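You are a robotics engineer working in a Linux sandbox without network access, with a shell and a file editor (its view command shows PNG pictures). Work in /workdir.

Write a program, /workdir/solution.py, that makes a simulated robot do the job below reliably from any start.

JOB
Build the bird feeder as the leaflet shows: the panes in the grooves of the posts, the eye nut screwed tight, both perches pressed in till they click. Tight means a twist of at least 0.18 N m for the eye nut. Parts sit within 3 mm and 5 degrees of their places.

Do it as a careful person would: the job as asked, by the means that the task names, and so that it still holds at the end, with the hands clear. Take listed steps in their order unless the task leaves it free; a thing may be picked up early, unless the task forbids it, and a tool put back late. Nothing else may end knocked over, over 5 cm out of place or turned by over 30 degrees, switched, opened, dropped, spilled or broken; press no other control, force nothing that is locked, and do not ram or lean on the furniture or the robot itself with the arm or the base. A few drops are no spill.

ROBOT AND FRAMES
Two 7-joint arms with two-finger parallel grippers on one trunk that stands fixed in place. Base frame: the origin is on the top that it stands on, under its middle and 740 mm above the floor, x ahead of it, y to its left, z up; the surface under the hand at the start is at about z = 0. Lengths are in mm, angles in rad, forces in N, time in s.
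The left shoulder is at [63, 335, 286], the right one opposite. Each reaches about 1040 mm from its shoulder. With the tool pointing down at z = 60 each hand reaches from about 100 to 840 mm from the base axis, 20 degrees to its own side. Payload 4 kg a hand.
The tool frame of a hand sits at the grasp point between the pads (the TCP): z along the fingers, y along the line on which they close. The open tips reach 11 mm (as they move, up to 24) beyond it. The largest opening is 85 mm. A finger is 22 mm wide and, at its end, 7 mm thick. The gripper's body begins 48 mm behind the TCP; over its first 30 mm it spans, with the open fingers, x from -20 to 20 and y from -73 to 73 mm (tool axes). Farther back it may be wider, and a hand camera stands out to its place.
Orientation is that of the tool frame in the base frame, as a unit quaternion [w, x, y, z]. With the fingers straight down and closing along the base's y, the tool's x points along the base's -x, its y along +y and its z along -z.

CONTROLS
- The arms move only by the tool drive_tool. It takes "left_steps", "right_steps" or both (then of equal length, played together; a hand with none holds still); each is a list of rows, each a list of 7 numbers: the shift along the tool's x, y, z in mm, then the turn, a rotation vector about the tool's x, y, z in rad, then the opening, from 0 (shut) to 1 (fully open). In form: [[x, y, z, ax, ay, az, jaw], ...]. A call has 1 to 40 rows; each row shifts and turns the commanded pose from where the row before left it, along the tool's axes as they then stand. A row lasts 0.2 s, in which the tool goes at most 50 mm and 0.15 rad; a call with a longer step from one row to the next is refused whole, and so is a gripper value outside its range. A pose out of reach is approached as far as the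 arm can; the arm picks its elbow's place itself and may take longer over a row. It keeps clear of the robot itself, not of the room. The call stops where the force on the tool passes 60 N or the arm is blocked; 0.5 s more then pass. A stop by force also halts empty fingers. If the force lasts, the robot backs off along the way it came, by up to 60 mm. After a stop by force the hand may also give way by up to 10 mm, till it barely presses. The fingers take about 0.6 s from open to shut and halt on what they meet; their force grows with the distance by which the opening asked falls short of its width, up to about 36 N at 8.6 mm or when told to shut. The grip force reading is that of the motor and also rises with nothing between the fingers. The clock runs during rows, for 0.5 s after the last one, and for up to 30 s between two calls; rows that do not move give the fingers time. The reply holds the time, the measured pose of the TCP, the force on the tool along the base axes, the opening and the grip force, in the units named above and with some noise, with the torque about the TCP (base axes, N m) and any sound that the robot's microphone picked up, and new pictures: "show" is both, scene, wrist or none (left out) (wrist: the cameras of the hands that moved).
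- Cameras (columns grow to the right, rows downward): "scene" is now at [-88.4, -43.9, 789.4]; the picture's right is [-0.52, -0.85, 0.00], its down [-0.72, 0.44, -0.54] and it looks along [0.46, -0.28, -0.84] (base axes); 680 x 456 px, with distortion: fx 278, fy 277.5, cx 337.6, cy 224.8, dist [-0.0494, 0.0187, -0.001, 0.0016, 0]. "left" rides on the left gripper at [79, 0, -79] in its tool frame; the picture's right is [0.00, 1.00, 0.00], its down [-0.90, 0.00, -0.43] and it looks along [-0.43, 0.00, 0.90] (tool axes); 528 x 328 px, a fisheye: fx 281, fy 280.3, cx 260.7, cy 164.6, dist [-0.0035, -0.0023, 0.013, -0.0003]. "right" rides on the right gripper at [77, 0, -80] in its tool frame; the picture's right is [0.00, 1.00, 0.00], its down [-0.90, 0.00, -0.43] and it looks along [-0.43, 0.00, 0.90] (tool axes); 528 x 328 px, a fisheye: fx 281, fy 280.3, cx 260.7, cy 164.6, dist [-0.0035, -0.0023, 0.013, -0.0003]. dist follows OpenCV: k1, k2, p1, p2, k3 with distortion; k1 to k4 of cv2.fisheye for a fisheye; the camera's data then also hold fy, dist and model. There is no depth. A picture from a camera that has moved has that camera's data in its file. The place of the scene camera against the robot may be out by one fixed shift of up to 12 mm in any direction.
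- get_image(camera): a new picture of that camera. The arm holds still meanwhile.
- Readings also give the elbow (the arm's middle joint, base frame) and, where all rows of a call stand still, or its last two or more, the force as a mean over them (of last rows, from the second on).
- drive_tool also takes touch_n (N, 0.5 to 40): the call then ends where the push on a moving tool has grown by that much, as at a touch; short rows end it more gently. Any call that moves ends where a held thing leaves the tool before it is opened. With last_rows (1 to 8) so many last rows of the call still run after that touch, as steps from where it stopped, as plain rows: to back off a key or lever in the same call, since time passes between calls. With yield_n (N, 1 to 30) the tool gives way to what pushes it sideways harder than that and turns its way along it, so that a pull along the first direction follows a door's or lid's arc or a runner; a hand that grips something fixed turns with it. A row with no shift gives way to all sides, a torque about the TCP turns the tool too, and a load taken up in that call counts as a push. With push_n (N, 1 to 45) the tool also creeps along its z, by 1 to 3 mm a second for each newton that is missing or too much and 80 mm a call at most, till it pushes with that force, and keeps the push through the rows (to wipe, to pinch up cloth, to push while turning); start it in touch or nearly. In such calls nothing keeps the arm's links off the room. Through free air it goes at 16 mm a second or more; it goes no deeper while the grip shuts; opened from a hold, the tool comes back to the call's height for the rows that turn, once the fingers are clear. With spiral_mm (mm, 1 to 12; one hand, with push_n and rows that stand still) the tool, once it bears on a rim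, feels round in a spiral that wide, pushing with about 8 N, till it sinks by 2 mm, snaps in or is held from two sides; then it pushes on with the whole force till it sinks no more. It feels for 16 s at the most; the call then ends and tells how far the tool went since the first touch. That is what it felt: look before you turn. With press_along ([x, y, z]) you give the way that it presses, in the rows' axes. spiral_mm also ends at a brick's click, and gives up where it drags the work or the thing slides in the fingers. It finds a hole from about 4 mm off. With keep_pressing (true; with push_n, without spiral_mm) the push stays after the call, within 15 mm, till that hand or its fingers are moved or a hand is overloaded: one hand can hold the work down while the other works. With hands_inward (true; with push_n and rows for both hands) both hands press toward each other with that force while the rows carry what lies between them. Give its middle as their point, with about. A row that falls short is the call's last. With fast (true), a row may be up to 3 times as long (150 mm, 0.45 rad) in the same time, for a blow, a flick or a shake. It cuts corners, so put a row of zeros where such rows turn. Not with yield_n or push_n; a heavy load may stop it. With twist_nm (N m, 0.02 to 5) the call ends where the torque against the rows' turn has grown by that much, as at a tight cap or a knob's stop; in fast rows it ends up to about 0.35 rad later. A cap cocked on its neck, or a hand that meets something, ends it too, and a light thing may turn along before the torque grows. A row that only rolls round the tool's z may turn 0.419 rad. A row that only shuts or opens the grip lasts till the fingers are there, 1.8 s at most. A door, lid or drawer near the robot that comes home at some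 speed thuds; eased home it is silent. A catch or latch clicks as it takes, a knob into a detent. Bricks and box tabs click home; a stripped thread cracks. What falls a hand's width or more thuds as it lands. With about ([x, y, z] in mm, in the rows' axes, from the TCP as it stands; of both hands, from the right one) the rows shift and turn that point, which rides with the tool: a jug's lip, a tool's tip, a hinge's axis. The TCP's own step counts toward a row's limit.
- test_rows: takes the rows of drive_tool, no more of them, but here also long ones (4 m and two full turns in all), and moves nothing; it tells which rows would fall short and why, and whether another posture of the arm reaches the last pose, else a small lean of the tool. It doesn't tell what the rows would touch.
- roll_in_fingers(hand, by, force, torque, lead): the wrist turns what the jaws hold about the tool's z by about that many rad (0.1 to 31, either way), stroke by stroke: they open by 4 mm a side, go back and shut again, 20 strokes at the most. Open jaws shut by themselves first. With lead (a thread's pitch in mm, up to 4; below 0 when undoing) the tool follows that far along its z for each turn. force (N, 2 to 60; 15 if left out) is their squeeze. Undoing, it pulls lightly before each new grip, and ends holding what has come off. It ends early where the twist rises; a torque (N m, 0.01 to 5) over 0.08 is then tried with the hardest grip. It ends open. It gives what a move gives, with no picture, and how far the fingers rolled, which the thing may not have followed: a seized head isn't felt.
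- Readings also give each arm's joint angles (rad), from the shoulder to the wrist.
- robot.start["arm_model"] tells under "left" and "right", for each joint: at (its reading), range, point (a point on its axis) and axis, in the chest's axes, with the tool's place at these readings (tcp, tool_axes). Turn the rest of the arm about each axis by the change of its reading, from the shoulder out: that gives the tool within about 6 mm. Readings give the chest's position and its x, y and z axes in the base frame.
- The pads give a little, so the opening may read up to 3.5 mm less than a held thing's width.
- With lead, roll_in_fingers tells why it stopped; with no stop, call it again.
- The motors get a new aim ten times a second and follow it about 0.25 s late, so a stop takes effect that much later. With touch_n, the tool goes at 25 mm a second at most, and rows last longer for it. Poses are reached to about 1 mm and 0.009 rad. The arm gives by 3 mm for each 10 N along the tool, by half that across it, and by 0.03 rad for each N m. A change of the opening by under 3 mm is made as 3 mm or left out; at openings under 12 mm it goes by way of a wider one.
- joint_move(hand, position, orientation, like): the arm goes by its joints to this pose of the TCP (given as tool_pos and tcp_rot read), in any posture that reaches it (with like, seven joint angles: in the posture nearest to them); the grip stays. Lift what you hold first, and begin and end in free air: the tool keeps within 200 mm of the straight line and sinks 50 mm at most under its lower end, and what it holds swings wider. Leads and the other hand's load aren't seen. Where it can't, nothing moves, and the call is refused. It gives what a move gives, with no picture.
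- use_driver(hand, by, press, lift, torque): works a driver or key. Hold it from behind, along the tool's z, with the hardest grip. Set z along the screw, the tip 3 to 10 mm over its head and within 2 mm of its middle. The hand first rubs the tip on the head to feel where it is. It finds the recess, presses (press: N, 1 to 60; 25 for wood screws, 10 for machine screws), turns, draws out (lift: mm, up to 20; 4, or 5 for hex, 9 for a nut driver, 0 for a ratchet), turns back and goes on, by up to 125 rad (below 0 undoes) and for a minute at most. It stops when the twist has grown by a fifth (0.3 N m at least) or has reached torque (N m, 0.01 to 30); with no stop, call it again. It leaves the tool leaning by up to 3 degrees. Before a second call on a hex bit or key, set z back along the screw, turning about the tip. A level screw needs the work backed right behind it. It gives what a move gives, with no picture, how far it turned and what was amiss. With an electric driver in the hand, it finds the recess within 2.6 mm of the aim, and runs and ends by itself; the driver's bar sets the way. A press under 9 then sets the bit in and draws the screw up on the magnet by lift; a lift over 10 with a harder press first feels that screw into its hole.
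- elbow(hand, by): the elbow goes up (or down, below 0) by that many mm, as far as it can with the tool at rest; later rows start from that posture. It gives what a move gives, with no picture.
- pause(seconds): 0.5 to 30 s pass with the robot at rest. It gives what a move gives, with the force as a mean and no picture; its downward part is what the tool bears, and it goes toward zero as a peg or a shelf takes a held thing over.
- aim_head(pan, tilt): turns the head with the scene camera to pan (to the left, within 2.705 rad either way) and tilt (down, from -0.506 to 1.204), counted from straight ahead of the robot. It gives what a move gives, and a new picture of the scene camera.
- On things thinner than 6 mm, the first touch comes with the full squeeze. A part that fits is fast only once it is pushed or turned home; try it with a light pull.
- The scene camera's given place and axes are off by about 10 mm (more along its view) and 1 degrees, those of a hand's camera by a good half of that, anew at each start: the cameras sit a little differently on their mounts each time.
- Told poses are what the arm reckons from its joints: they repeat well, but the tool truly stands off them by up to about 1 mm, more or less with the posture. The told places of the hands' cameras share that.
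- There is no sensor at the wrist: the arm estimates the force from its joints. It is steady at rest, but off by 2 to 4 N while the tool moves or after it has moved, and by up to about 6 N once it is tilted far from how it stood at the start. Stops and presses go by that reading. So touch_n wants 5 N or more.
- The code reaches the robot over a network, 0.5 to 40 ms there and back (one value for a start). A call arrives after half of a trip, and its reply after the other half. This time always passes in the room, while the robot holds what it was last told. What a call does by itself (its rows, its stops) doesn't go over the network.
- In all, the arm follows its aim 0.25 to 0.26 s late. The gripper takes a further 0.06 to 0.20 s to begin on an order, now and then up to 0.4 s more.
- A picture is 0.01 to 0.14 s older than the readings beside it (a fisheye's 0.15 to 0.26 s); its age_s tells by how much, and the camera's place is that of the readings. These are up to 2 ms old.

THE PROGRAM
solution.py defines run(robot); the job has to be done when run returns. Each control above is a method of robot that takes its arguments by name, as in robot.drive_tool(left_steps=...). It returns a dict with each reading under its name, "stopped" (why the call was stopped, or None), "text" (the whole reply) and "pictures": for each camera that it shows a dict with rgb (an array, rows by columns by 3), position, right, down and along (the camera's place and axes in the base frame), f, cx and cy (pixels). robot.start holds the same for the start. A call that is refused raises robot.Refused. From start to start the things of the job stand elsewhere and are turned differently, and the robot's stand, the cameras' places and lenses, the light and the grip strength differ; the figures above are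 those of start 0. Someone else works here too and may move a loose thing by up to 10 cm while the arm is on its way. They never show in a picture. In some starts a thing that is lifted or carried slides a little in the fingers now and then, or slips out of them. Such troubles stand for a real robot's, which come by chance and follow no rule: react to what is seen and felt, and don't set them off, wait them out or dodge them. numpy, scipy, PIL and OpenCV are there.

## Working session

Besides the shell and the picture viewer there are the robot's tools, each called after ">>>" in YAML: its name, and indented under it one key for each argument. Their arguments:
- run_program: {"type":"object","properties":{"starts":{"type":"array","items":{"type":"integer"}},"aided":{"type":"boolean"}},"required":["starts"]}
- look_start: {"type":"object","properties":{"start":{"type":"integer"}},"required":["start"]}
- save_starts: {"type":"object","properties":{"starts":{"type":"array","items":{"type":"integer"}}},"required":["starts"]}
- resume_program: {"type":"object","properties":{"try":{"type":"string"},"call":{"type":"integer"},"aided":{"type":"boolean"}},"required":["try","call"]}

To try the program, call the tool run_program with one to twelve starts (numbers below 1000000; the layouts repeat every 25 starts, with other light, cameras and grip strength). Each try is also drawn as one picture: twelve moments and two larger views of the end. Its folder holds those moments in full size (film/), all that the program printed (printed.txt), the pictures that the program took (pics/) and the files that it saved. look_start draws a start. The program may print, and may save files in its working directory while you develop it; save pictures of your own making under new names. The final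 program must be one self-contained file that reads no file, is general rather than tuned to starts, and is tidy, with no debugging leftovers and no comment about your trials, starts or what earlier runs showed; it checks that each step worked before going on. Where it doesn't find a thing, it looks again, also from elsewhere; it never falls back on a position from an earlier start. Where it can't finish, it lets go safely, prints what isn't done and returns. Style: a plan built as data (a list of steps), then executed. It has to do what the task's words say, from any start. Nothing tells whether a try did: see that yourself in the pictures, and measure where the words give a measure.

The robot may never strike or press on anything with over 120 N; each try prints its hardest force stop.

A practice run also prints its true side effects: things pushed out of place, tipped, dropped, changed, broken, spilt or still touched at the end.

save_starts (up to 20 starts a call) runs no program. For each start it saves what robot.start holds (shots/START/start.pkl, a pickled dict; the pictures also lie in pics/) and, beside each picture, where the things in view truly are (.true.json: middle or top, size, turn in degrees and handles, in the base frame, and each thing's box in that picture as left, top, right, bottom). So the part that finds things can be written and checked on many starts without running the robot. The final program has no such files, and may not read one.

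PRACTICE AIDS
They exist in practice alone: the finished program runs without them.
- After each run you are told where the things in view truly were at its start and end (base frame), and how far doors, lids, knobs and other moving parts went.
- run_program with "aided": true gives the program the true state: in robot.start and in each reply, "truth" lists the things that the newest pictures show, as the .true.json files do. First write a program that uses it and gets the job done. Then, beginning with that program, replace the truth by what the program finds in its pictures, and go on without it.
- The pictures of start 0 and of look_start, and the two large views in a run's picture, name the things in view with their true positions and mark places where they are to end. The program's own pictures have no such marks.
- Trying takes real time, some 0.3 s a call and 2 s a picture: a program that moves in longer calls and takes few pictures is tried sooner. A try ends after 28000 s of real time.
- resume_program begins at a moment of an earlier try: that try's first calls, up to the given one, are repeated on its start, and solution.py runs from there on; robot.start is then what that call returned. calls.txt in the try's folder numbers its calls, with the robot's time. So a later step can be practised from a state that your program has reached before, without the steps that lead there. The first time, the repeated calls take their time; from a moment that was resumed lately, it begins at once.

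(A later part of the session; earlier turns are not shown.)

>>> run_program:
  starts: [235,143,242,243,244,245,246,247]

```text
start 235: the program ran to its end; ended at 1114 s after 526 calls; force stops 0; side effects: none; picture: runs/066_start235/film.png
truly, at the start (base frame, mm): bird feeder floor middle [538.0, -210.0, 101.0], turned 104.0 degrees; seed cone middle [635.0, -25.0, 28.0], turned 89.0 degrees; grooved post middle [627.0, -590.0, 76.0], turned 92.0 degrees; feeder pane middle [418.0, -439.0, 58.0], turned 92.0 degrees; grooved post middle [624.0, -525.0, 76.0], turned 92.0 degrees; feeder pane middle [423.0, -563.0, 58.0], turned 92.0 degrees; grooved post middle [621.0, -460.0, 76.0], turned -178.0 degrees; feeder pane middle [518.0, -435.0, 58.0], turned 92.0 degrees; grooved post middle [619.0, -395.0, 76.0], turned 2.0 degrees; feeder pane middle [523.0, -559.0, 58.0], turned 92.0 degrees; feeder roof middle [472.0, 107.0, 42.0], turned 89.0 degrees; eye nut middle [500.0, -33.0, 27.0], turned 89.0 degrees; round perch middle [603.0, 110.0, 21.0], turned 89.0 degrees; round perch middle [653.0, 110.0, 21.0], turned 89.0 degrees; cream parts board middle [518.0, -497.0, 13.0], turned 92.0 degrees; teal t-shirt middle [264.0, -746.0, 44.0], its own corners (two of the hem, then the upper outer ends) [[257.0, -748.0, 33.0], [251.0, -743.0, 7.0], [325.0, -756.0, 6.0], [181.0, -777.0, 6.0]], the middle of its top edge [262.0, -804.0, 7.0], 15% lying open
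truly, at the end (base frame, mm): bird feeder floor middle [536.0, -211.0, 101.0], turned 105.0 degrees; seed cone middle [537.0, -211.0, 38.0], turned 45.0 degrees; grooved post middle [504.0, -268.0, 67.0], turned 15.0 degrees; feeder pane middle [492.0, -224.0, 80.0], turned 105.0 degrees; grooved post middle [593.0, -244.0, 67.0], turned 105.0 degrees; feeder pane middle [548.0, -257.0, 80.0], turned -165.0 degrees; grooved post middle [569.0, -155.0, 67.0], turned -165.0 degrees; feeder pane middle [581.0, -199.0, 80.0], turned 105.0 degrees; grooved post middle [480.0, -179.0, 67.0], turned -75.0 degrees; feeder pane middle [524.0, -167.0, 80.0], turned -165.0 degrees; feeder roof middle [536.0, -212.0, 161.0], turned 105.0 degrees; eye nut middle [536.0, -211.0, 214.0], turned 43.0 degrees; round perch middle [432.0, -239.0, 27.0], turned 105.0 degrees; round perch middle [641.0, -183.0, 27.0], turned 105.0 degrees; teal t-shirt middle [264.0, -746.0, 44.0], its own corners (two of the hem, then the upper outer ends) [[257.0, -748.0, 33.0], [251.0, -743.0, 7.0], [325.0, -756.0, 6.0], [181.0, -777.0, 6.0]], the middle of its top edge [262.0, -804.0, 7.0], 15% lying open; cream parts board middle [518.0, -497.0, 13.0], turned 92.0 degrees
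screw the eye nut tight: the eye nut binds before it is down
The eye nut took a twist of 0.43 N m.
The bird feeder is built.

start 143: the program ran to its end; ended at 887 s after 424 calls; force stops 0; side effects: none; picture: runs/066_start143/film.png
truly, at the start (base frame, mm): bird feeder floor middle [522.0, -249.0, 101.0], turned 87.0 degrees; seed cone middle [631.0, -24.0, 28.0], turned 85.0 degrees; grooved post middle [632.0, -605.0, 76.0], turned 88.0 degrees; feeder pane middle [436.0, -439.0, 58.0], turned 88.0 degrees; grooved post middle [635.0, -540.0, 76.0], turned 88.0 degrees; feeder pane middle [431.0, -563.0, 58.0], turned 88.0 degrees; grooved post middle [637.0, -476.0, 76.0], turned 178.0 degrees; feeder pane middle [535.0, -442.0, 58.0], turned 88.0 degrees; grooved post middle [639.0, -411.0, 76.0], turned -2.0 degrees; feeder pane middle [531.0, -566.0, 58.0], turned 88.0 degrees; feeder roof middle [477.0, 118.0, 42.0], turned 85.0 degrees; eye nut middle [495.0, -24.0, 27.0], turned 85.0 degrees; round perch middle [607.0, 113.0, 21.0], turned 85.0 degrees; round perch middle [657.0, 109.0, 21.0], turned 85.0 degrees; leaflet middle [250.0, -214.0, 133.0], turned 90.0 degrees; cream parts board middle [533.0, 74.0, 11.0], turned 85.0 degrees
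truly, at the end (base frame, mm): bird feeder floor middle [523.0, -250.0, 101.0], turned 87.0 degrees; seed cone middle [523.0, -250.0, 38.0], turned -158.0 degrees; grooved post middle [567.0, -299.0, 67.0], turned 88.0 degrees; feeder pane middle [569.0, -253.0, 80.0], turned 87.0 degrees; grooved post middle [475.0, -294.0, 67.0], turned -3.0 degrees; feeder pane middle [521.0, -297.0, 80.0], turned 177.0 degrees; grooved post middle [572.0, -206.0, 67.0], turned 177.0 degrees; feeder pane middle [478.0, -248.0, 80.0], turned -93.0 degrees; grooved post middle [480.0, -202.0, 67.0], turned -92.0 degrees; feeder roof middle [523.0, -251.0, 161.0], turned 88.0 degrees; eye nut middle [523.0, -250.0, 214.0], turned 49.0 degrees; round perch middle [415.0, -245.0, 27.0], turned 87.0 degrees; round perch middle [631.0, -255.0, 27.0], turned 87.0 degrees; teal t-shirt middle [264.0, -745.0, 44.0], its own corners (two of the hem, then the upper outer ends) [[257.0, -748.0, 33.0], [251.0, -743.0, 7.0], [325.0, -756.0, 6.0], [181.0, -777.0, 6.0]], the middle of its top edge [262.0, -804.0, 7.0], 15% lying open; cream parts board middle [531.0, -504.0, 13.0], turned 88.0 degrees; splint basket middle [270.0, -752.0, 28.0], turned 90.0 degrees
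The eye nut took a twist of 0.34 N m.
The bird feeder is built.

start 242: the program ran to its end; ended at 867 s after 426 calls; force stops 0; side effects: none; picture: runs/066_start242/film.png
truly, at the start (base frame, mm): bird feeder floor middle [528.0, -230.0, 101.0], turned 100.0 degrees; seed cone middle [624.0, -35.0, 28.0], turned 80.0 degrees; grooved post middle [620.0, -610.0, 76.0], turned 90.0 degrees; feeder pane middle [418.0, -450.0, 58.0], turned 90.0 degrees; grooved post middle [620.0, -545.0, 76.0], turned 90.0 degrees; feeder pane middle [418.0, -574.0, 58.0], turned 90.0 degrees; grooved post middle [621.0, -480.0, 76.0], turned 180.0 degrees; feeder pane middle [518.0, -451.0, 58.0], turned 90.0 degrees; grooved post middle [621.0, -415.0, 76.0], turned 0.0 degrees; feeder pane middle [518.0, -575.0, 58.0], turned 90.0 degrees; feeder roof middle [485.0, 123.0, 42.0], turned 80.0 degrees; eye nut middle [489.0, -21.0, 27.0], turned 80.0 degrees; round perch middle [614.0, 104.0, 21.0], turned 80.0 degrees; round perch middle [664.0, 95.0, 21.0], turned 80.0 degrees; cream parts board middle [516.0, -513.0, 13.0], turned 90.0 degrees; cream parts board middle [537.0, 72.0, 11.0], turned 80.0 degrees
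truly, at the end (base frame, mm): bird feeder floor middle [528.0, -230.0, 101.0], turned 100.0 degrees; seed cone middle [528.0, -229.0, 38.0], turned 73.0 degrees; grooved post middle [490.0, -283.0, 67.0], turned 10.0 degrees; feeder pane middle [482.0, -239.0, 80.0], turned -80.0 degrees; grooved post middle [581.0, -267.0, 67.0], turned 100.0 degrees; feeder pane middle [536.0, -276.0, 80.0], turned -170.0 degrees; grooved post middle [565.0, -176.0, 67.0], turned -170.0 degrees; feeder pane middle [573.0, -222.0, 80.0], turned 100.0 degrees; grooved post middle [474.0, -193.0, 67.0], turned -80.0 degrees; feeder roof middle [528.0, -231.0, 161.0], turned 101.0 degrees; eye nut middle [528.0, -230.0, 214.0], turned 80.0 degrees; round perch middle [421.0, -248.0, 27.0], turned 100.0 degrees; round perch middle [634.0, -211.0, 27.0], turned 100.0 degrees; teal t-shirt middle [264.0, -746.0, 44.0], its own corners (two of the hem, then the upper outer ends) [[257.0, -748.0, 33.0], [251.0, -743.0, 7.0], [325.0, -756.0, 6.0], [181.0, -777.0, 6.0]], the middle of its top edge [262.0, -804.0, 7.0], 15% lying open; cream parts board middle [516.0, -513.0, 13.0], turned 90.0 degrees; splint basket middle [270.0, -752.0, 28.0], turned 90.0 degrees
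The eye nut took a twist of 0.35 N m.
The bird feeder is built.

start 243: the program ran to its end; ended at 915 s after 433 calls; force stops 0; side effects: none; picture: runs/066_start243/film.png
truly, at the start (base frame, mm): bird feeder floor middle [522.0, -249.0, 101.0], turned 87.0 degrees; seed cone middle [631.0, -25.0, 28.0], turned 85.0 degrees; grooved post middle [632.0, -606.0, 76.0], turned 88.0 degrees; feeder pane middle [435.0, -439.0, 58.0], turned 88.0 degrees; grooved post middle [635.0, -541.0, 76.0], turned 88.0 degrees; feeder pane middle [431.0, -563.0, 58.0], turned 88.0 degrees; grooved post middle [637.0, -476.0, 76.0], turned 178.0 degrees; feeder pane middle [535.0, -442.0, 58.0], turned 88.0 degrees; grooved post middle [639.0, -411.0, 76.0], turned -2.0 degrees; feeder pane middle [531.0, -566.0, 58.0], turned 88.0 degrees; feeder roof middle [477.0, 118.0, 42.0], turned 85.0 degrees; eye nut middle [495.0, -24.0, 27.0], turned 85.0 degrees; round perch middle [607.0, 113.0, 21.0], turned 85.0 degrees; round perch middle [657.0, 109.0, 21.0], turned 85.0 degrees; cream parts board middle [531.0, -504.0, 13.0], turned 88.0 degrees; teal t-shirt middle [264.0, -746.0, 44.0], its own corners (two of the hem, then the upper outer ends) [[257.0, -748.0, 33.0], [251.0, -743.0, 7.0], [325.0, -756.0, 6.0], [181.0, -777.0, 6.0]], the middle of its top edge [262.0, -804.0, 7.0], 15% lying open
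truly, at the end (base frame, mm): bird feeder floor middle [523.0, -248.0, 101.0], turned 87.0 degrees; seed cone middle [523.0, -247.0, 38.0], turned 45.0 degrees; grooved post middle [567.0, -296.0, 67.0], turned 88.0 degrees; grooved post middle [475.0, -292.0, 67.0], turned -2.0 degrees; feeder pane middle [521.0, -293.0, 80.0], turned 177.0 degrees; grooved post middle [571.0, -204.0, 67.0], turned 178.0 degrees; feeder pane middle [477.0, -246.0, 80.0], turned 88.0 degrees; grooved post middle [479.0, -200.0, 67.0], turned -92.0 degrees; feeder roof middle [522.0, -248.0, 161.0], turned 88.0 degrees; eye nut middle [523.0, -248.0, 214.0], turned 42.0 degrees; round perch middle [415.0, -243.0, 27.0], turned 87.0 degrees; round perch middle [631.0, -252.0, 27.0], turned 87.0 degrees; teal t-shirt middle [264.0, -746.0, 44.0], its own corners (two of the hem, then the upper outer ends) [[257.0, -748.0, 33.0], [251.0, -743.0, 7.0], [325.0, -756.0, 6.0], [181.0, -777.0, 6.0]], the middle of its top edge [262.0, -804.0, 7.0], 15% lying open; cream parts board middle [531.0, -504.0, 13.0], turned 88.0 degrees; splint basket middle [270.0, -752.0, 28.0], turned 90.0 degrees; scrap tray middle [280.0, 315.0, 23.0], turned 90.0 degrees
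set the seed cone over the rod: the part slipped out of the fingers
The eye nut took a twist of 0.41 N m.
The bird feeder is built.

start 244: the program ran to its end; ended at 960 s after 455 calls; force stops 0; side effects: none; picture: runs/066_start244/film.png
truly, at the start (base frame, mm): bird feeder floor middle [527.0, -245.0, 101.0], turned 99.0 degrees; seed cone middle [640.0, -31.0, 28.0], turned 89.0 degrees; grooved post middle [635.0, -613.0, 76.0], turned 90.0 degrees; feeder pane middle [432.0, -453.0, 58.0], turned 90.0 degrees; grooved post middle [635.0, -548.0, 76.0], turned 90.0 degrees; feeder pane middle [432.0, -577.0, 58.0], turned 90.0 degrees; grooved post middle [635.0, -483.0, 76.0], turned 180.0 degrees; feeder pane middle [532.0, -453.0, 58.0], turned 90.0 degrees; grooved post middle [635.0, -418.0, 76.0], turned 0.0 degrees; feeder pane middle [532.0, -577.0, 58.0], turned 90.0 degrees; feeder roof middle [477.0, 101.0, 42.0], turned 89.0 degrees; eye nut middle [505.0, -39.0, 27.0], turned 89.0 degrees; round perch middle [607.0, 104.0, 21.0], turned 89.0 degrees; round perch middle [657.0, 104.0, 21.0], turned 89.0 degrees; cream parts board middle [536.0, 60.0, 11.0], turned 89.0 degrees; leaflet middle [251.0, -285.0, 133.0], turned 91.0 degrees
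truly, at the end (base frame, mm): bird feeder floor middle [528.0, -246.0, 101.0], turned 98.0 degrees; seed cone middle [528.0, -246.0, 38.0], turned 82.0 degrees; grooved post middle [489.0, -298.0, 67.0], turned 8.0 degrees; feeder pane middle [483.0, -253.0, 80.0], turned 98.0 degrees; grooved post middle [580.0, -285.0, 67.0], turned 98.0 degrees; feeder pane middle [535.0, -292.0, 80.0], turned -172.0 degrees; grooved post middle [567.0, -194.0, 67.0], turned -172.0 degrees; feeder pane middle [573.0, -239.0, 80.0], turned -82.0 degrees; grooved post middle [476.0, -207.0, 67.0], turned -82.0 degrees; feeder pane middle [522.0, -200.0, 80.0], turned -172.0 degrees; feeder roof middle [528.0, -247.0, 161.0], turned 98.0 degrees; eye nut middle [528.0, -246.0, 214.0], turned 39.0 degrees; round perch middle [421.0, -261.0, 27.0], turned 98.0 degrees; round perch middle [635.0, -231.0, 27.0], turned 98.0 degrees; teal t-shirt middle [264.0, -746.0, 44.0], its own corners (two of the hem, then the upper outer ends) [[257.0, -748.0, 33.0], [251.0, -743.0, 7.0], [325.0, -756.0, 6.0], [181.0, -777.0, 6.0]], the middle of its top edge [262.0, -804.0, 7.0], 15% lying open; cream parts board middle [530.0, -515.0, 13.0], turned 90.0 degrees
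The eye nut took a twist of 0.47 N m.
lay perch 2 in its notches: the part slipped out of the fingers
The bird feeder is built.

start 245: the program ran to its end; ended at 873 s after 402 calls; force stops 0; side effects: none; picture: runs/066_start245/film.png
truly, at the start (base frame, mm): bird feeder floor middle [508.0, -267.0, 101.0], turned 100.0 degrees; seed cone middle [636.0, -22.0, 28.0], turned 87.0 degrees; grooved post middle [635.0, -613.0, 76.0], turned 90.0 degrees; feeder pane middle [432.0, -453.0, 58.0], turned 90.0 degrees; grooved post middle [635.0, -548.0, 76.0], turned 90.0 degrees; feeder pane middle [432.0, -577.0, 58.0], turned 90.0 degrees; grooved post middle [635.0, -483.0, 76.0], turned 180.0 degrees; feeder pane middle [532.0, -453.0, 58.0], turned 90.0 degrees; grooved post middle [635.0, -418.0, 76.0], turned 0.0 degrees; feeder pane middle [532.0, -577.0, 58.0], turned 90.0 degrees; feeder roof middle [479.0, 117.0, 42.0], turned 87.0 degrees; eye nut middle [501.0, -24.0, 27.0], turned 87.0 degrees; round perch middle [610.0, 114.0, 21.0], turned 87.0 degrees; round perch middle [660.0, 111.0, 21.0], turned 87.0 degrees; cream parts board middle [530.0, -515.0, 13.0], turned 90.0 degrees; cream parts board middle [537.0, 74.0, 11.0], turned 87.0 degrees
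truly, at the end (base frame, mm): bird feeder floor middle [507.0, -267.0, 101.0], turned 102.0 degrees; seed cone middle [507.0, -266.0, 38.0], turned 67.0 degrees; grooved post middle [472.0, -322.0, 67.0], turned 12.0 degrees; feeder pane middle [462.0, -277.0, 80.0], turned -78.0 degrees; grooved post middle [562.0, -303.0, 67.0], turned 102.0 degrees; feeder pane middle [516.0, -312.0, 80.0], turned -168.0 degrees; grooved post middle [542.0, -213.0, 67.0], turned -168.0 degrees; feeder pane middle [551.0, -257.0, 80.0], turned 102.0 degrees; grooved post middle [452.0, -232.0, 67.0], turned -78.0 degrees; feeder pane middle [498.0, -222.0, 80.0], turned -168.0 degrees; feeder roof middle [508.0, -267.0, 161.0], turned 102.0 degrees; eye nut middle [507.0, -267.0, 214.0], turned 38.0 degrees; round perch middle [612.0, -244.0, 27.0], turned 102.0 degrees; round perch middle [401.0, -289.0, 27.0], turned 102.0 degrees; teal t-shirt middle [264.0, -746.0, 44.0], its own corners (two of the hem, then the upper outer ends) [[257.0, -748.0, 33.0], [251.0, -743.0, 7.0], [325.0, -756.0, 6.0], [181.0, -777.0, 6.0]], the middle of its top edge [262.0, -804.0, 7.0], 15% lying open; cream parts board middle [530.0, -515.0, 13.0], turned 90.0 degrees
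screw the eye nut tight: the eye nut binds before it is down
The eye nut took a twist of 0.45 N m.
The bird feeder is built.

start 246: the program ran to its end; ended at 909 s after 436 calls; force stops 0; side effects: none; picture: runs/066_start246/film.png
truly, at the start (base frame, mm): bird feeder floor middle [514.0, -242.0, 101.0], turned 84.0 degrees; seed cone middle [639.0, -13.0, 28.0], turned 89.0 degrees; grooved post middle [634.0, -596.0, 76.0], turned 92.0 degrees; feeder pane middle [425.0, -446.0, 58.0], turned 92.0 degrees; grooved post middle [632.0, -532.0, 76.0], turned 92.0 degrees; feeder pane middle [430.0, -570.0, 58.0], turned 92.0 degrees; grooved post middle [629.0, -467.0, 76.0], turned -178.0 degrees; feeder pane middle [525.0, -441.0, 58.0], turned 92.0 degrees; grooved post middle [626.0, -402.0, 76.0], turned 2.0 degrees; feeder pane middle [530.0, -565.0, 58.0], turned 92.0 degrees; feeder roof middle [478.0, 121.0, 42.0], turned 89.0 degrees; eye nut middle [504.0, -19.0, 27.0], turned 89.0 degrees; round perch middle [608.0, 123.0, 21.0], turned 89.0 degrees; round perch middle [658.0, 122.0, 21.0], turned 89.0 degrees; cream parts board middle [525.0, -503.0, 13.0], turned 92.0 degrees; leaflet middle [247.0, -255.0, 133.0], turned 87.0 degrees
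truly, at the end (base frame, mm): bird feeder floor middle [514.0, -244.0, 101.0], turned 83.0 degrees; seed cone middle [514.0, -244.0, 38.0], turned 78.0 degrees; grooved post middle [554.0, -296.0, 67.0], turned 83.0 degrees; feeder pane middle [560.0, -250.0, 80.0], turned 83.0 degrees; grooved post middle [463.0, -284.0, 67.0], turned -7.0 degrees; feeder pane middle [509.0, -290.0, 80.0], turned 173.0 degrees; grooved post middle [566.0, -205.0, 67.0], turned 173.0 degrees; feeder pane middle [469.0, -238.0, 80.0], turned -97.0 degrees; grooved post middle [474.0, -193.0, 67.0], turned -97.0 degrees; feeder roof middle [514.0, -245.0, 161.0], turned 83.0 degrees; eye nut middle [514.0, -244.0, 214.0], turned 49.0 degrees; round perch middle [407.0, -230.0, 27.0], turned 83.0 degrees; round perch middle [621.0, -258.0, 27.0], turned 82.0 degrees; teal t-shirt middle [264.0, -745.0, 44.0], its own corners (two of the hem, then the upper outer ends) [[257.0, -748.0, 33.0], [251.0, -743.0, 7.0], [325.0, -756.0, 6.0], [181.0, -777.0, 6.0]], the middle of its top edge [262.0, -804.0, 7.0], 15% lying open; cream parts board middle [525.0, -503.0, 13.0], turned 92.0 degrees; splint basket middle [270.0, -752.0, 28.0], turned 90.0 degrees
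The eye nut took a twist of 0.33 N m.
The bird feeder is built.

start 247: the program ran to its end; ended at 901 s after 439 calls; force stops 0; side effects: none; picture: runs/066_start247/film.png
truly, at the start (base frame, mm): bird feeder floor middle [525.0, -189.0, 101.0], turned 84.0 degrees; seed cone middle [638.0, -4.0, 28.0], turned 91.0 degrees; grooved post middle [627.0, -609.0, 76.0], turned 89.0 degrees; feeder pane middle [427.0, -445.0, 58.0], turned 89.0 degrees; grooved post middle [628.0, -544.0, 76.0], turned 89.0 degrees; feeder pane middle [425.0, -569.0, 58.0], turned 89.0 degrees; grooved post middle [630.0, -479.0, 76.0], turned 179.0 degrees; feeder pane middle [527.0, -447.0, 58.0], turned 89.0 degrees; grooved post middle [631.0, -414.0, 76.0], turned -1.0 degrees; feeder pane middle [525.0, -571.0, 58.0], turned 89.0 degrees; feeder roof middle [471.0, 124.0, 42.0], turned 91.0 degrees; eye nut middle [503.0, -15.0, 27.0], turned 91.0 degrees; round perch middle [602.0, 131.0, 21.0], turned 91.0 degrees; round perch middle [652.0, 132.0, 21.0], turned 91.0 degrees; cream parts board middle [524.0, -509.0, 13.0], turned 89.0 degrees; teal t-shirt middle [264.0, -746.0, 44.0], its own corners (two of the hem, then the upper outer ends) [[257.0, -748.0, 33.0], [251.0, -743.0, 7.0], [325.0, -756.0, 6.0], [181.0, -777.0, 6.0]], the middle of its top edge [262.0, -804.0, 7.0], 15% lying open
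truly, at the end (base frame, mm): bird feeder floor middle [523.0, -191.0, 101.0], turned 84.0 degrees; seed cone middle [523.0, -191.0, 38.0], turned -177.0 degrees; grooved post middle [564.0, -242.0, 67.0], turned 84.0 degrees; feeder pane middle [569.0, -196.0, 80.0], turned 84.0 degrees; grooved post middle [473.0, -232.0, 67.0], turned -6.0 degrees; feeder pane middle [518.0, -237.0, 80.0], turned 174.0 degrees; grooved post middle [574.0, -150.0, 67.0], turned 174.0 degrees; feeder pane middle [477.0, -186.0, 80.0], turned -96.0 degrees; grooved post middle [482.0, -140.0, 67.0], turned -96.0 degrees; feeder pane middle [529.0, -146.0, 80.0], turned 174.0 degrees; feeder roof middle [523.0, -191.0, 161.0], turned 84.0 degrees; eye nut middle [523.0, -191.0, 214.0], turned 36.0 degrees; round perch middle [416.0, -179.0, 27.0], turned 84.0 degrees; round perch middle [631.0, -203.0, 27.0], turned 84.0 degrees; teal t-shirt middle [264.0, -746.0, 44.0], its own corners (two of the hem, then the upper outer ends) [[257.0, -748.0, 33.0], [251.0, -743.0, 7.0], [325.0, -756.0, 6.0], [181.0, -777.0, 6.0]], the middle of its top edge [262.0, -804.0, 7.0], 15% lying open; cream parts board middle [524.0, -509.0, 13.0], turned 89.0 degrees
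The eye nut took a twist of 0.26 N m.
The bird feeder is built.
```

```bash
cd /workdir; cat mont2.py; grep -l "binds before" runs/0[5-6]*/printed.txt; grep -n "binds before" -B45 -A25 solution.py
```

```text
import glob,sys,json
import numpy as np
from PIL import Image, ImageDraw
rows=[]
for d in sorted(glob.glob('runs/062*')):
    P=sorted(glob.glob(d+'/pics/*.png'))
    # last left picture that looks sideways (the watching hand)
    last=None
    for i,p in enumerate(P):
        if p.endswith('_left.png'):
            j=json.load(open(p[:-4]+'.json'))
            if j['along'][2]>-0.8 and j['along'][1]<-0.5 and P[i-1].endswith('_right.png') and int(p.split('/')[-1][:3])-int(P[i-1].split('/')[-1][:3])==1: last=i
    print(d,[p.split('/')[-1] for p in P[last:last+6]])
    rows.append((d[-3:],[P[last],P[last+1]]))
W,H=528,328
im=Image.new('RGB',(W*4,H*6))
for i,(n,ps) in enumerate(rows):
    for j,p in enumerate(ps):
        a=Image.open(p).convert('RGB'); ImageDraw.Draw(a).text((4,4),n+' '+p.split('/')[-1],fill=(255,255,0))
        im.paste(a,(((i%2)*2+j)*W,(i//2)*H))
im.save('m_end2.png')
runs/058_start205/printed.txt
runs/064_start234/printed.txt
runs/064_start241/printed.txt
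runs/066_start235/printed.txt
runs/066_start245/printed.txt
2388-            if part is not bench.load and not part.lost and is_seated(bench, part):
2389-                part.seat = inv(bench.floor.pose) @ part.pose
2390-        if len(bench.built(kind)) >= count:
2391-            return
2392-        if bench.load is None:
2393-            take(bench, kind)
2394-        place(bench)
2395-    raise Trouble(f"the {kind.name} is not in yet")
2396-
2397-
2398-def turn_nut(bench, nut):
2399-    """Screws the nut down in half turns and, once it drags, in small steps. Returns the twist that it took last,
2400-    which is what the reading falls by as the fingers open."""
2401-    arm, grip, axis = bench.arm, NUTS.grips[0], bench.floor.pose[:2, 3]
2402-    yaw, drags, twists = STROKE_END + (heading(nut.pose[:3, 0]) - STROKE_END) % 180, False, [0.0]
2403-    bench.set_fingers(grip.opening)
2404-    bench.travel(upright((*axis, EYE_LEVEL + 30), yaw))
2405-    while twists[-1] < 1.8 * TIGHT and min(twists[-3:]) < 1.25 * TIGHT:
2406-        yaw += 180 * (yaw < STROKE_END + (-20 if drags else 10))
2407-        tool = upright((*axis, EYE_LEVEL), yaw)
2408-        arm.move(tool, step=6.0)
2409-        arm.move(tool)
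2410-        arm.grip(0)
2411-        if not holds(arm, grip) or len(twists) > 45:
2412-            raise Trouble("the eye nut does not get tight")
2413-        stopped = screw(arm, 11, 19) if drags else screw(arm, yaw - STROKE_END, 13, twist_nm=0.25)
2414-        held, yaw = arm.moment[2], arm.posture(arm.pose)[6]
2415-        bench.put(nut, shift(*axis, ROOF_TOP + 1) @ turn("z", yaw))
2416-        arm.grip(grip.opening)
2417-        twists.append(held - arm.moment[2])
2418-        drags = bool(stopped) or twists[-1] > 0.07
2419-    return twists[-1]
2420-
2421-
2422-def tighten(bench):
2423-    install(bench, NUTS, 1)
2424-    arm = bench.use(bench.right)
2425-    nut = bench.unchecked = bench.built(NUTS)[0]
2426-    try:
2427-        twist_taken = turn_nut(bench, nut)
2428-    finally:
2429-        arm.grip(NUTS.grips[0].opening)
2430-        arm.move(raised(arm.aim, 35), step=12.0)
2431-    inspect(bench)
2432-    if nut.seat[2, 3] > ROOF_TOP + 2.5:
2433:        raise Trouble("the eye nut binds before it is down")
2434-    print(f"The eye nut took a twist of {twist_taken:.2f} N m.")
2435-
2436-
2437-def fingertips_on(bench, perch):
2438-    """Picks a hand, and a pose in which its shut fingertips bear on a perch near its middle."""
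2439-    obstacles, best = bench.fixtures(perch), (-np.inf, None)
2440-    for _ in map(bench.use, (bench.left, bench.right)):
2441-        for roll, spin, lean, x in itertools.product((0, 15, -15, 30, -30), spins(2), (0, 30, -30, 42, -42, 55, -55),
2442-                                                     (0, 15, -15, 30, -30)):
2443-            tips = hold((x, 0, PERCH_RADIUS), lean=lean, reach=reach_for(0, 0, lean))
2444-            tool, toll = bench.floor.pose @ nearest_seat(perch) @ spin @ turn("x", roll) @ tips, 0.15 * abs(roll)
2445-            merit = suitability(bench, tool, Grip(tips, 0, 0), obstacles, 10.0, best[0] + toll) - toll
2446-            best = (merit, tool) if merit > best[0] else best
2447-        if best[1] is not None:
2448-            return best[1]
2449-    raise Trouble("the fingertips do not get at the perch")
2450-
2451-
2452-def click_in(bench, count):
2453-    """Presses the perch that lies loose in its notches, harder and harder till it snaps.
2454-
2455-    One that does not may lie too far off the middle: it is judged more strictly each time, till it is laid afresh.
2456-    """
2457-    install(bench, PERCHES, count)
2458-    for perch in bench.built(PERCHES):
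```

```bash
cd /workdir && grep -n "^def inspect" -A75 solution.py; grep -n "^def is_seated" -A30 solution.py; grep -n "^NUTS" -A12 solution.py; grep -n "EYE_LEVEL\|ROOF_TOP\|NUT_AT" solution.py | head -30
```

```text
2293:def inspect(bench):
2294-    """Checks that the part set in last is in its seat; if not, it counts as lost."""
2295-    part = bench.unchecked
2296-    bench.use(bench.right)
2297-    views = sight_from_above(bench, part.middle if part.kind is PERCHES else bench.floor.middle)
2298-    if part.kind is PERCHES:
2299-        gauge_rails(bench, views)
2300-    slacks = (0.7, 1.5) if part.kind.slender else (0.4, 2.0) if part.kind is NUTS else (2.0,)
2301-    trials = [((across, 1.5, 0.5), [part.pose]) for across in slacks]
2302-    seen = confirm(bench, part, views, *trials, enough=FAINT)
2303-    bench.unchecked = None
2304-    if not seen or not is_seated(bench, part):
2305-        reject(part)
2306-    if part.kind is PANES:
2307-        bench.put(part, bench.floor.pose @ nearest_seat(part))
2308-    if part.kind.slender:
2309-        gauge_posts(bench, views)
2310-
2311-
2312-# ---------------------------------------------------------------- the steps
2313-
2314-def draw_in(bench):
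2315-    """If the far notches or the space over the rod are hardly in reach, eases the floor nearer and squares it, by its rod."""
2316-    find_parts(bench, FLOORS)
2317-    floor = nearest_turn(FLOORS, bench.floor.pose, UPRIGHT)
2318-    strain = max(bench.left.strain(floor @ hold((NOTCH_AT, 15, NOTCH_FLOOR + 40), 90, -55, 40)),
2319-                 bench.right.strain(floor @ hold((0, 0, ROD_TOP + 190), 180)))
2320-    goal = shift(np.clip(MIDDLE[0] - floor[0, 3], -35, 0)) @ floor @ turn("z", np.clip(-heading(floor[:3, 0]), 0, 18))
2321-    if strain < 0.94 or any(FLOOR.gap(shape, inv(goal) @ pose, 3.0) < 3 for shape, pose in bench.things(bench.floor)):
2322-        return
2323-    arm, grip = bench.use(bench.right), Grip(hold((0, 0, ROD_TOP - 8), 180), 2 * ROD_RADIUS, 30)
2324-    bench.set_fingers(grip.opening)
2325-    bench.travel(backed_off(floor @ grip.pose))
2326-    sight(bench, bench.floor)
2327-    tool = nearest_turn(FLOORS, bench.floor.pose, floor) @ grip.pose
2328-    bench.floor.lost = True
2329-    try:
2330-        arm.move(tool, step=8.0)
2331-        arm.grip(0)
2332-        if holds(arm, grip):
2333-            arm.move(raised(tool, 4), raised(goal @ grip.pose, 4), goal @ grip.pose, step=3.0)
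2334-    finally:
2335-        arm.grip(grip.opening)
2336-        arm.move(backed_off(arm.aim), step=12.0)
2337-    find_parts(bench, FLOORS)
2338-    if apart(FLOORS, goal, bench.floor.pose) > 20:
2339-        raise Trouble("the floor has not come along")
2340-
2341-
2342-def push_upright(bench, post, axis):
2343-    """Pushes a post upright along one of the floor's axes, with the side of the shut fingers."""
2344-    arm, lean = bench.arm, lean_of(post)
2345-    way, aside = -np.sign(lean[axis]) * bench.floor.pose[:3, axis], lean[1 - axis] * bench.floor.pose[:3, 1 - axis]
2346-    top = apply(bench.floor.pose @ nearest_seat(post), (0, 0, POST_LENGTH + fingertip(0) - 9))
2347-    end = min((upright(top + aside - way * (POST_HALF + 10.7), heading(way) + yaw) for yaw in (0, 180)), key=arm.strain)
2348-    start = shift(*-way * (abs(lean[axis]) + 5)) @ end
2349-    if min(bench.room(tool, 0, bench.fixtures(post), 2.0) for tool in (start, end)) > 1:
2350-        bench.set_fingers(0)
2351-        bench.travel(start)
2352-        bench.shaken = True
2353-        arm.move(end, step=1.5, touch_n=10)
2354-        arm.move(start, raised(start, 20), step=10.0)
2355-
2356-
2357-def true_up(bench):
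2358-    """Sees to it that the posts stand upright, and checks that they and the panes are still in."""
2359-    bench.use(bench.right)
2360-    for tries_left in (3, 2, 1, 0):
2361-        if bench.shaken:
2362-            gauge_posts(bench, sight_from_above(bench, bench.floor.middle))
2363-        bench.shaken = False
2364-        for post, axis in itertools.product(bench.built(POSTS), (0, 1)):
2365-            if post.sure < SURE:
2366-                reject(post)
2367-            if abs(lean_of(post)[axis]) > 1.4 and tries_left:
2368-                push_upright(bench, post, axis)
2279:def is_seated(bench, part):
2280-    """Whether a part is as near to a seat as it has to be, with some to spare while it can still be mended.
2281-    A pane that has missed the grooves spreads its posts."""
2282-    if part.kind is PANES and np.ptp(tops_beside(bench, part.pose)[:, 0]) > 2 * SOCKET_AT + 9:
2283-        return False
2284-    offs = [untwist(inv(nearest_turn(part.kind, bench.floor.pose @ seat, part.pose)) @ part.pose) for seat in part.kind.seats]
2285-    return any(np.all(np.abs(off) < spread(part.kind.play) * (1.7 if part.fast else part.leeway)) for off in offs)
2286-
2287-
2288-def reject(part):
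2289-    part.seat, part.lost = None, True
2290-    raise Trouble(f"the {part.kind.name} does not seem to sit as it should")
2291-
2292-
2293-def inspect(bench):
2294-    """Checks that the part set in last is in its seat; if not, it counts as lost."""
2295-    part = bench.unchecked
2296-    bench.use(bench.right)
2297-    views = sight_from_above(bench, part.middle if part.kind is PERCHES else bench.floor.middle)
2298-    if part.kind is PERCHES:
2299-        gauge_rails(bench, views)
2300-    slacks = (0.7, 1.5) if part.kind.slender else (0.4, 2.0) if part.kind is NUTS else (2.0,)
2301-    trials = [((across, 1.5, 0.5), [part.pose]) for across in slacks]
2302-    seen = confirm(bench, part, views, *trials, enough=FAINT)
2303-    bench.unchecked = None
2304-    if not seen or not is_seated(bench, part):
2305-        reject(part)
2306-    if part.kind is PANES:
2307-        bench.put(part, bench.floor.pose @ nearest_seat(part))
2308-    if part.kind.slender:
2309-        gauge_posts(bench, views)
549:NUTS = Kind(
550-    "eye nut", NUT, spins(2), lies=[UPRIGHT, turn("x", 105), turn("y", 82)], topples=12.0,
551-    grips=[Grip(hold((0, 0, 40)), 2 * EYE_WIRE, 38)],
552-    spare_grips=lying_grips([EYE_AT + 4], [0], (45, 60, 82), 2 * EYE_WIRE, 20, 9, dip=-8)
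553-    + lying_grips([EYE_AT], [90], (65, 55, 75), EYE_ACROSS, 37, 2.5, feel=True, dip=14)
554-    + lying_grips([NUT_BASE / 2], [90], (104, 76, 132, 58, 150), 2 * NUT_RADIUS, 29, 6, dip=14)
555-    + lying_grips([NUT_BASE / 2], range(0, 180, 15), (104, 76, 132, 58, 150), 2 * NUT_RADIUS, 27, 3, dip=14),
556-    handles=[(x, 0, EYE_AT + 1) for x in (0, -4, 4, -9, 9)],
557-    seats=[shift(z=NUT_AT) @ turn("z", 120)], seat_turns=spins(1), play=(2.5, 2.5, 7, 6, 6, 180),
558-    entry=ROD_TOP - NUT_AT)
559-PERCHES = Kind(
560-    "perch", PERCH, [a @ b for a in spins(2) for b in spins(24, "x")], round_about=(1, 0, 0), lies=[UPRIGHT],
561-    grips=bar_grips((0, -42, -55, 42, 55, -30, 30), (0, 15, -15, 30, -30), (7, 3)),
502:ROOF_AT, ROOF_TOP, NUT_AT = 127.0, 195.0, 197.0
557:    seats=[shift(z=NUT_AT) @ turn("z", 120)], seat_turns=spins(1), play=(2.5, 2.5, 7, 6, 6, 180),
558:    entry=ROD_TOP - NUT_AT)
1206:EYE_LEVEL = 239.5               # the hand's height for turning it
2404:    bench.travel(upright((*axis, EYE_LEVEL + 30), yaw))
2407:        tool = upright((*axis, EYE_LEVEL), yaw)
2415:        bench.put(nut, shift(*axis, ROOF_TOP + 1) @ turn("z", yaw))
2432:    if nut.seat[2, 3] > ROOF_TOP + 2.5:
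```

```bash
cd /workdir && ls runs/066_start245; wc -l runs/066_start245/calls.txt; grep -n "twist_nm" runs/066_start245/calls.txt | cut -c1-200 | head -20; sed -n 1,5p runs/066_start245/calls.txt | cut -c1-300; ls runs/064_start234; cat runs/064_start234/printed.txt | grep -n "binds" 
```

```text
calls.txt
film
film.png
pics
printed.txt
solution.py
402 runs/066_start245/calls.txt
1 5.4 s drive_tool
2 8.3 s drive_tool
3 9.0 s drive_tool
4 13.3 s drive_tool
5 14.0 s drive_tool
calls.txt
film
film.png
log.txt
pics
printed.txt
s00.pkl
s01.pkl
s02.pkl
s03.pkl
s04.pkl
s05.pkl
s06.pkl
s07.pkl
s08.pkl
s09.pkl
s10.pkl
s11.pkl
s12.pkl
s13.pkl
s14.pkl
s15.pkl
s16.pkl
s17.pkl
s18.pkl
s19.pkl
s20.pkl
s21.pkl
solution.py
v000.pkl
v001.pkl
v002.pkl
v003.pkl
v004.pkl
v005.pkl
v006.pkl
v007.pkl
v008.pkl
v009.pkl
v010.pkl
v011.pkl
v012.pkl
v013.pkl
v014.pkl
v015.pkl
v016.pkl
v017.pkl
v018.pkl
v019.pkl
v020.pkl
v021.pkl
v022.pkl
v023.pkl
v024.pkl
v025.pkl
v026.pkl
v027.pkl
v028.pkl
v029.pkl
v030.pkl
v031.pkl
v032.pkl
v033.pkl
v034.pkl
v035.pkl
v036.pkl
v037.pkl
v038.pkl
v039.pkl
v040.pkl
v041.pkl
v042.pkl
v043.pkl
v044.pkl
v045.pkl
v046.pkl
v047.pkl
v048.pkl
v049.pkl
v050.pkl
v051.pkl
v052.pkl
v053.pkl
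v054.pkl
v055.pkl
v056.pkl
v057.pkl
v058.pkl
v059.pkl
v060.pkl
v061.pkl
v062.pkl
v063.pkl
v064.pkl
v065.pkl
v066.pkl
v067.pkl
v068.pkl
v069.pkl
v070.pkl
v071.pkl
v072.pkl
v073.pkl
v074.pkl
v075.pkl
v076.pkl
v077.pkl
v078.pkl
v079.pkl
v080.pkl
v081.pkl
v082.pkl
v083.pkl
v084.pkl
v085.pkl
v086.pkl
v087.pkl
v088.pkl
v089.pkl
v090.pkl
v091.pkl
v092.pkl
v093.pkl
v094.pkl
v095.pkl
v096.pkl
v097.pkl
v098.pkl
v099.pkl
v100.pkl
4:screw the eye nut tight: the eye nut binds before it is down
```

```bash
cd /workdir && for s in 234 241; do echo == $s; grep -n "binds" -B32 -A22 runs/064_start$s/log.txt | cut -c1-220; done | head -130
```

```text
== 234
273-   stroke False 205.41 0.06 [-0.43 -0.04 -0.2 ] [-7.9 -1.5 19.2] 5.7
274-   twist 0.01
275-   stroke False 89.68 -0.07 [ 0.17  0.46 -1.  ] [-3.8 -0.5 12.8] 5.7
276-   twist 0.02
277-   stroke False 90.0 0.04 [ 0.07  1.16 -0.5 ] [-3.6  1.9 13.4] 5.7
278-   twist 0.01
279-   stroke False 90.0 -0.11 [ 0.27  0.96 -0.5 ] [-3.3  0.4 13.2] 5.7
280-   twist 0.03
281-   stroke False 90.4 0.04 [-0.03  0.86 -0.7 ] [-3.2  0.7 13.5] 5.7
282-   twist 0.04
283-   stroke False 90.16 -0.07 [ 0.07  0.26 -0.2 ] [-2.6  0.3 12.5] 5.7
284-   twist 0.02
285-   stroke False 90.4 0.0 [-0.13  0.06  0.3 ] [-3.3 -0.6 12.6] 5.7
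286-   twist 0.04
287-   stroke False 89.84 0.0 [-0.43 -0.34 -0.4 ] [-3.6 -2.3 14. ] 5.7
288-   twist 0.03
289-   stroke False 89.92 0.01 [-0.43  1.16 -0.1 ] [-3.5  0.4 12.8] 5.7
290-   twist 0.01
291-      [385 t824] stopped in row 19 (right hand): the torque grew by the amount asked; the commanded pose is now the measured one
292-   stroke True 94.94 -0.06 [-0.13  1.06 -0.5 ] [-1.1 -0.2  3. ] 5.7
293-   twist -0.05
294-   stroke False 84.32 0.1 [ 0.07 -0.14  0.4 ] [-5.3 -0.7 18.6] 5.7
295-   twist 0.14
296-   stroke False 74.15 0.17 [-0.43  0.06 -0.3 ] [-6.6 -1.4 18.7] 5.7
297-   twist 0.17
298-   stroke False 63.6 0.27 [-0.03 -0.04 -0.6 ] [-6.4 -0.2 18.9] 5.7
299-   twist 0.23
300-   stroke False 232.98 0.29 [-0.53  0.16 -0.3 ] [-6.  -2.1 19.1] 5.7
301-   twist 0.33
302-   seen floor v[90] 0.72 moved [-0.42 -0.73 -0.02] [-0.2 -0.  -0.1] -> [ 527.12 -229.7    -1.65] [-0.3 -0.2  1.3]
303-   seen eye nut v[90] 0.79 moved [-0.53  0.24 -0.09] [0.1 0.1 0.9] -> [ 527.52 -228.8   195.88] [   0.2   -0.  -126.2]
304-   inspected 0.79 [  0.61   0.88   0.53  -0.05   0.15 -67.19]
305:!! screw the eye nut tight: the eye nut binds before it is down
306-      [415 t863] stopped in row 4 (right hand): the torque grew by the amount asked; the commanded pose is now the measured one
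307-   stroke True 232.1 -0.1 [-0.72 -0.2  -0.1 ] [-1.3  0.9  2.7] 5.7
308-   twist -0.15
309-   stroke False 222.09 0.24 [-0.52  0.2  -0.3 ] [-6.8 -2.4 20.2] 6.1
310-   twist 0.36
311-   seen floor v[91] 0.67 moved [-0.11  0.    0.07] [ 0.  -0.1  1.1] -> [ 527.02 -229.7    -1.58] [-0.3 -0.3  2.4]
312-   seen eye nut v[91] 0.82 moved [-1.47 -0.18  1.39] [-0.  -0.1 -0.9] -> [ 527.63 -228.57  197.46] [   0.    -0.  -137.7]
313-   inspected 0.82 [  0.72   1.49   2.04  -0.36   0.22 -79.7 ]
314:!! screw the eye nut tight: the eye nut binds before it is down
315-      [430 t880] stopped in row 3 (right hand): the torque grew by the amount asked; the commanded pose is now the measured one
316-   stroke True 221.47 -0.02 [ 0.28  0.4  -0.4 ] [-1.   0.3  1.6] 5.7
317-   twist -0.12
318-   stroke False 211.69 0.54 [-0.32  0.2  -0.4 ] [-7.1 -2.1 20.1] 6.1
319-   twist 0.47
320-   seen floor v[92] 0.62 moved [-0.7   0.57  1.52] [0.1 0.2 1.4] -> [ 526.28 -229.15   -0.07] [-0.2 -0.   3.8]
321-   seen eye nut v[92] 0.79 moved [-0.43 -0.02 -0.15] [0.1 0.1 0.3] -> [ 527.48 -229.27  197.36] [  -0.1   -0.1 -146.6]
322-   inspected 0.79 [-1.31 -0.79  0.43 -0.17 -0.23 89.15]
323-!! The eye nut took a twist of 0.47 N m.
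324-STEP 17 lay perch 1 in its notches after call 440 t 890.5 cpu 67
325-   grip 3.0 left 4.58 0 [604.26  99.63  38.05] [179.9  -0.1 -90.7] [ 409.6  -236.83   42.26] [-150.    -0.2  -86.2] 0.0
326-   settle False [ 0.99 -1.1   0.45]
327-   settle True [ 0.89 -1.3   1.05]
328-   seen perch v[93] 1.00 moved [0.52 0.84 0.06] [-0.  -0.4 -0.1] -> [603.4  100.13  20.31] [ 0.1 -0.3 89.3]
329-   gripped 9.7 [-0.25  0.33  0.31]
330-   seen floor v[94] 0.64 moved [-0.43 -0.56  1.17] [0.1 0.2 0. ] -> [ 525.89 -229.74    1.1 ] [-0.   0.1  3.8]
331-   held perch v[94] 0.94 moved [ 0.02 -0.02  0.61] [-0.   0.2 -0.1] -> [ 418.38 -235.96   52.41] [-30.1   0.1  93.6] 7.5 6.6 0.0
332-   entered False 3.83 [1.9 1.  0.3] [0 0] [ 0.34  2.73 -6.69]
333-      [455 t919] touch [410.1, -237.0, 41.7] f [0.7, 0.4, 0.9] m [0.09, -0.01, -0.05] row 7 (left hand)
334-   lowered -1.27 [0.7 0.4 0.9]
335-   seen floor v[95] 0.83 moved [-0.02 -0.18 -2.12] [-0.  -0.2  0.2] -> [ 525.88 -229.92   -1.01] [-0. -0.  4.]
336-   rails 0.79 [ 0.11 -0.04 -0.   -0.    0.   -0.03]
== 241
239-   twist -0.01
240-   stroke False 90.16 0.17 [-0.17  0.24 -0.7 ] [-5.4  1.2 13.7] 5.6
241-   twist 0.02
242-   stroke False 90.16 0.11 [ 0.03  1.14 -0.4 ] [-5.   3.4 12.5] 5.6
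243-   twist 0.02
244-   stroke False 90.16 0.17 [-0.17  0.54 -1.  ] [-4.2  3.8 13.3] 5.6
245-   twist 0.01
246-   stroke False 90.32 0.11 [-0.27  0.74 -1.1 ] [-4.5  0.9 14.2] 5.6
247-   twist 0.01
248-   stroke False 90.32 0.04 [-0.27 -0.36 -0.5 ] [-5.1  1.3 13.3] 5.6
249-   twist 0.06
250-   stroke False 90.0 -0.01 [-0.27  0.54 -0.3 ] [-5.9  0.8 12.4] 5.6
251-   twist 0.03
252-   stroke False 90.08 0.05 [-0.27  0.54 -0.3 ] [-4.8  0.  11.9] 5.6
253-   twist 0.02
254-   stroke False 89.84 0.11 [ 0.63 -0.26 -1.1 ] [-6.7 -0.6 12.3] 5.6
255-   twist 0.0
256-   stroke False 90.16 0.12 [-0.07  0.74 -0.4 ] [-5.2  0.2 13.6] 5.6
257-   twist 0.08
258-   stroke False 79.61 0.18 [ 0.03  0.44 -0.4 ] [-8.4 -0.6 20.3] 5.6
259-   twist 0.14
260-   stroke False 68.97 0.41 [ 0.03  0.14 -0.5 ] [-6.1  0.7 19. ] 5.6
261-   twist 0.21
262-   stroke False 238.57 0.32 [-0.47 -0.16  0.1 ] [-10.1  -2.5  22.1] 5.6
263-   twist 0.2
264-   stroke False 228.41 0.43 [-0.07 -0.46  0.3 ] [-7.  -1.4 19.6] 5.6
265-   twist 0.3
266-   stroke False 218.28 0.3 [-0.17 -0.06 -0.4 ] [-3.3 -2.1 18.2] 5.6
267-   twist 0.38
268-   seen floor v[79] 0.73 moved [ 0.59 -0.2  -0.04] [-0.1  0.1 -0.2] -> [ 517.47 -218.02   -0.11] [-0.1  0.   1.6]
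269-   seen eye nut v[79] 0.73 moved [ 0.07 -0.44  1.56] [-0.2 -0.1  0.7] -> [ 517.35 -217.37  197.53] [  -0.1   -0.2 -141.2]
270-   inspected 0.73 [ -0.45   0.11   0.64  -0.28  -0.04 -82.38]
271:!! screw the eye nut tight: the eye nut binds before it is down
272-      [363 t750] stopped in row 4 (right hand): the torque grew by the amount asked; the commanded pose is now the measured one
273-   stroke True 217.7 0.06 [ 0.23  0.02 -0.5 ] [-1.9  0.5 -0.6] 5.6
274-   twist -0.08
275-   stroke False 207.88 0.67 [-0.67  0.62  0.2 ] [-7.2 -0.1 18.9] 5.9
276-   twist 0.55
277-   seen floor v[80] 0.77 moved [-0.56 -0.11 -0.11] [0.  0.  3.2] -> [ 516.91 -218.15   -0.22] [-0.   0.   4.7]
278-   seen eye nut v[80] 0.70 moved [ 0.04 -0.38  1.19] [-0.1 -0.1  0. ] -> [ 516.77 -217.93  197.08] [  -0.2   -0.1 -148.9]
279-   inspected 0.7 [ 0.21  0.15  0.3  -0.07 -0.2  85.9 ]
280-!! The eye nut took a twist of 0.55 N m.
281-STEP 17 lay perch 1 in its notches after call 373 t 760.7 cpu 56
282-   grip 3.0 left 2.92 8 [609.21  58.55  38.26] [179.9  -0.1 -98.2] [ 402.91 -257.67   42.27] [-150.    -0.   -85.3] 6.0
283-   settle False [-0.3  0.1 -1.6]
284-   settle False [-0.76 -0.6  -1.16]
285-   seen perch v[81] 0.95 moved [-1.6   1.21 -0.03] [ 0.  -0.1 -0.1] -> [612.06  86.81  20.39] [ 0.1  0.  81.6]
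286-   gripped 9.4 [ 0.53 -0.06 -0.2 ]
287-   seen floor v[82] 0.88 moved [-1.98 -0.34  0.83] [ 0.2 -0.  -0. ] -> [ 514.97 -218.64    0.61] [ 0.2 -0.   4.7]
288-   held perch v[82] 0.90 moved [0.4  0.11 0.46] [0.  0.4 0. ] -> [ 409.38 -226.11   54.33] [-29.9   0.6  94.5] 6.7 6.3 0.0
289-   entered False 7.37 [1.3 1.6 0.6] [0 0] [ 0.17  1.6  -3.49]
290-   lowered 7.37 [1.3 1.6 0.6]
291-   seen floor v[83] 0.87 moved [ 1.56  0.29 -0.9 ] [-0.2  0.2 -0. ] -> [ 516.5  -218.22   -0.28] [-0.   0.1  4.7]
292-   rails 0.65 [ 0.28 -0.61 -0.01 -0.01  0.   -0.37]
293-   seen perch v[83] 1.00 moved [-0.55  0.95 -0.14] [-0.  -0.2  0.4] -> [ 408.49 -227.49   26.38] [-29.9   0.1  94.7]
```

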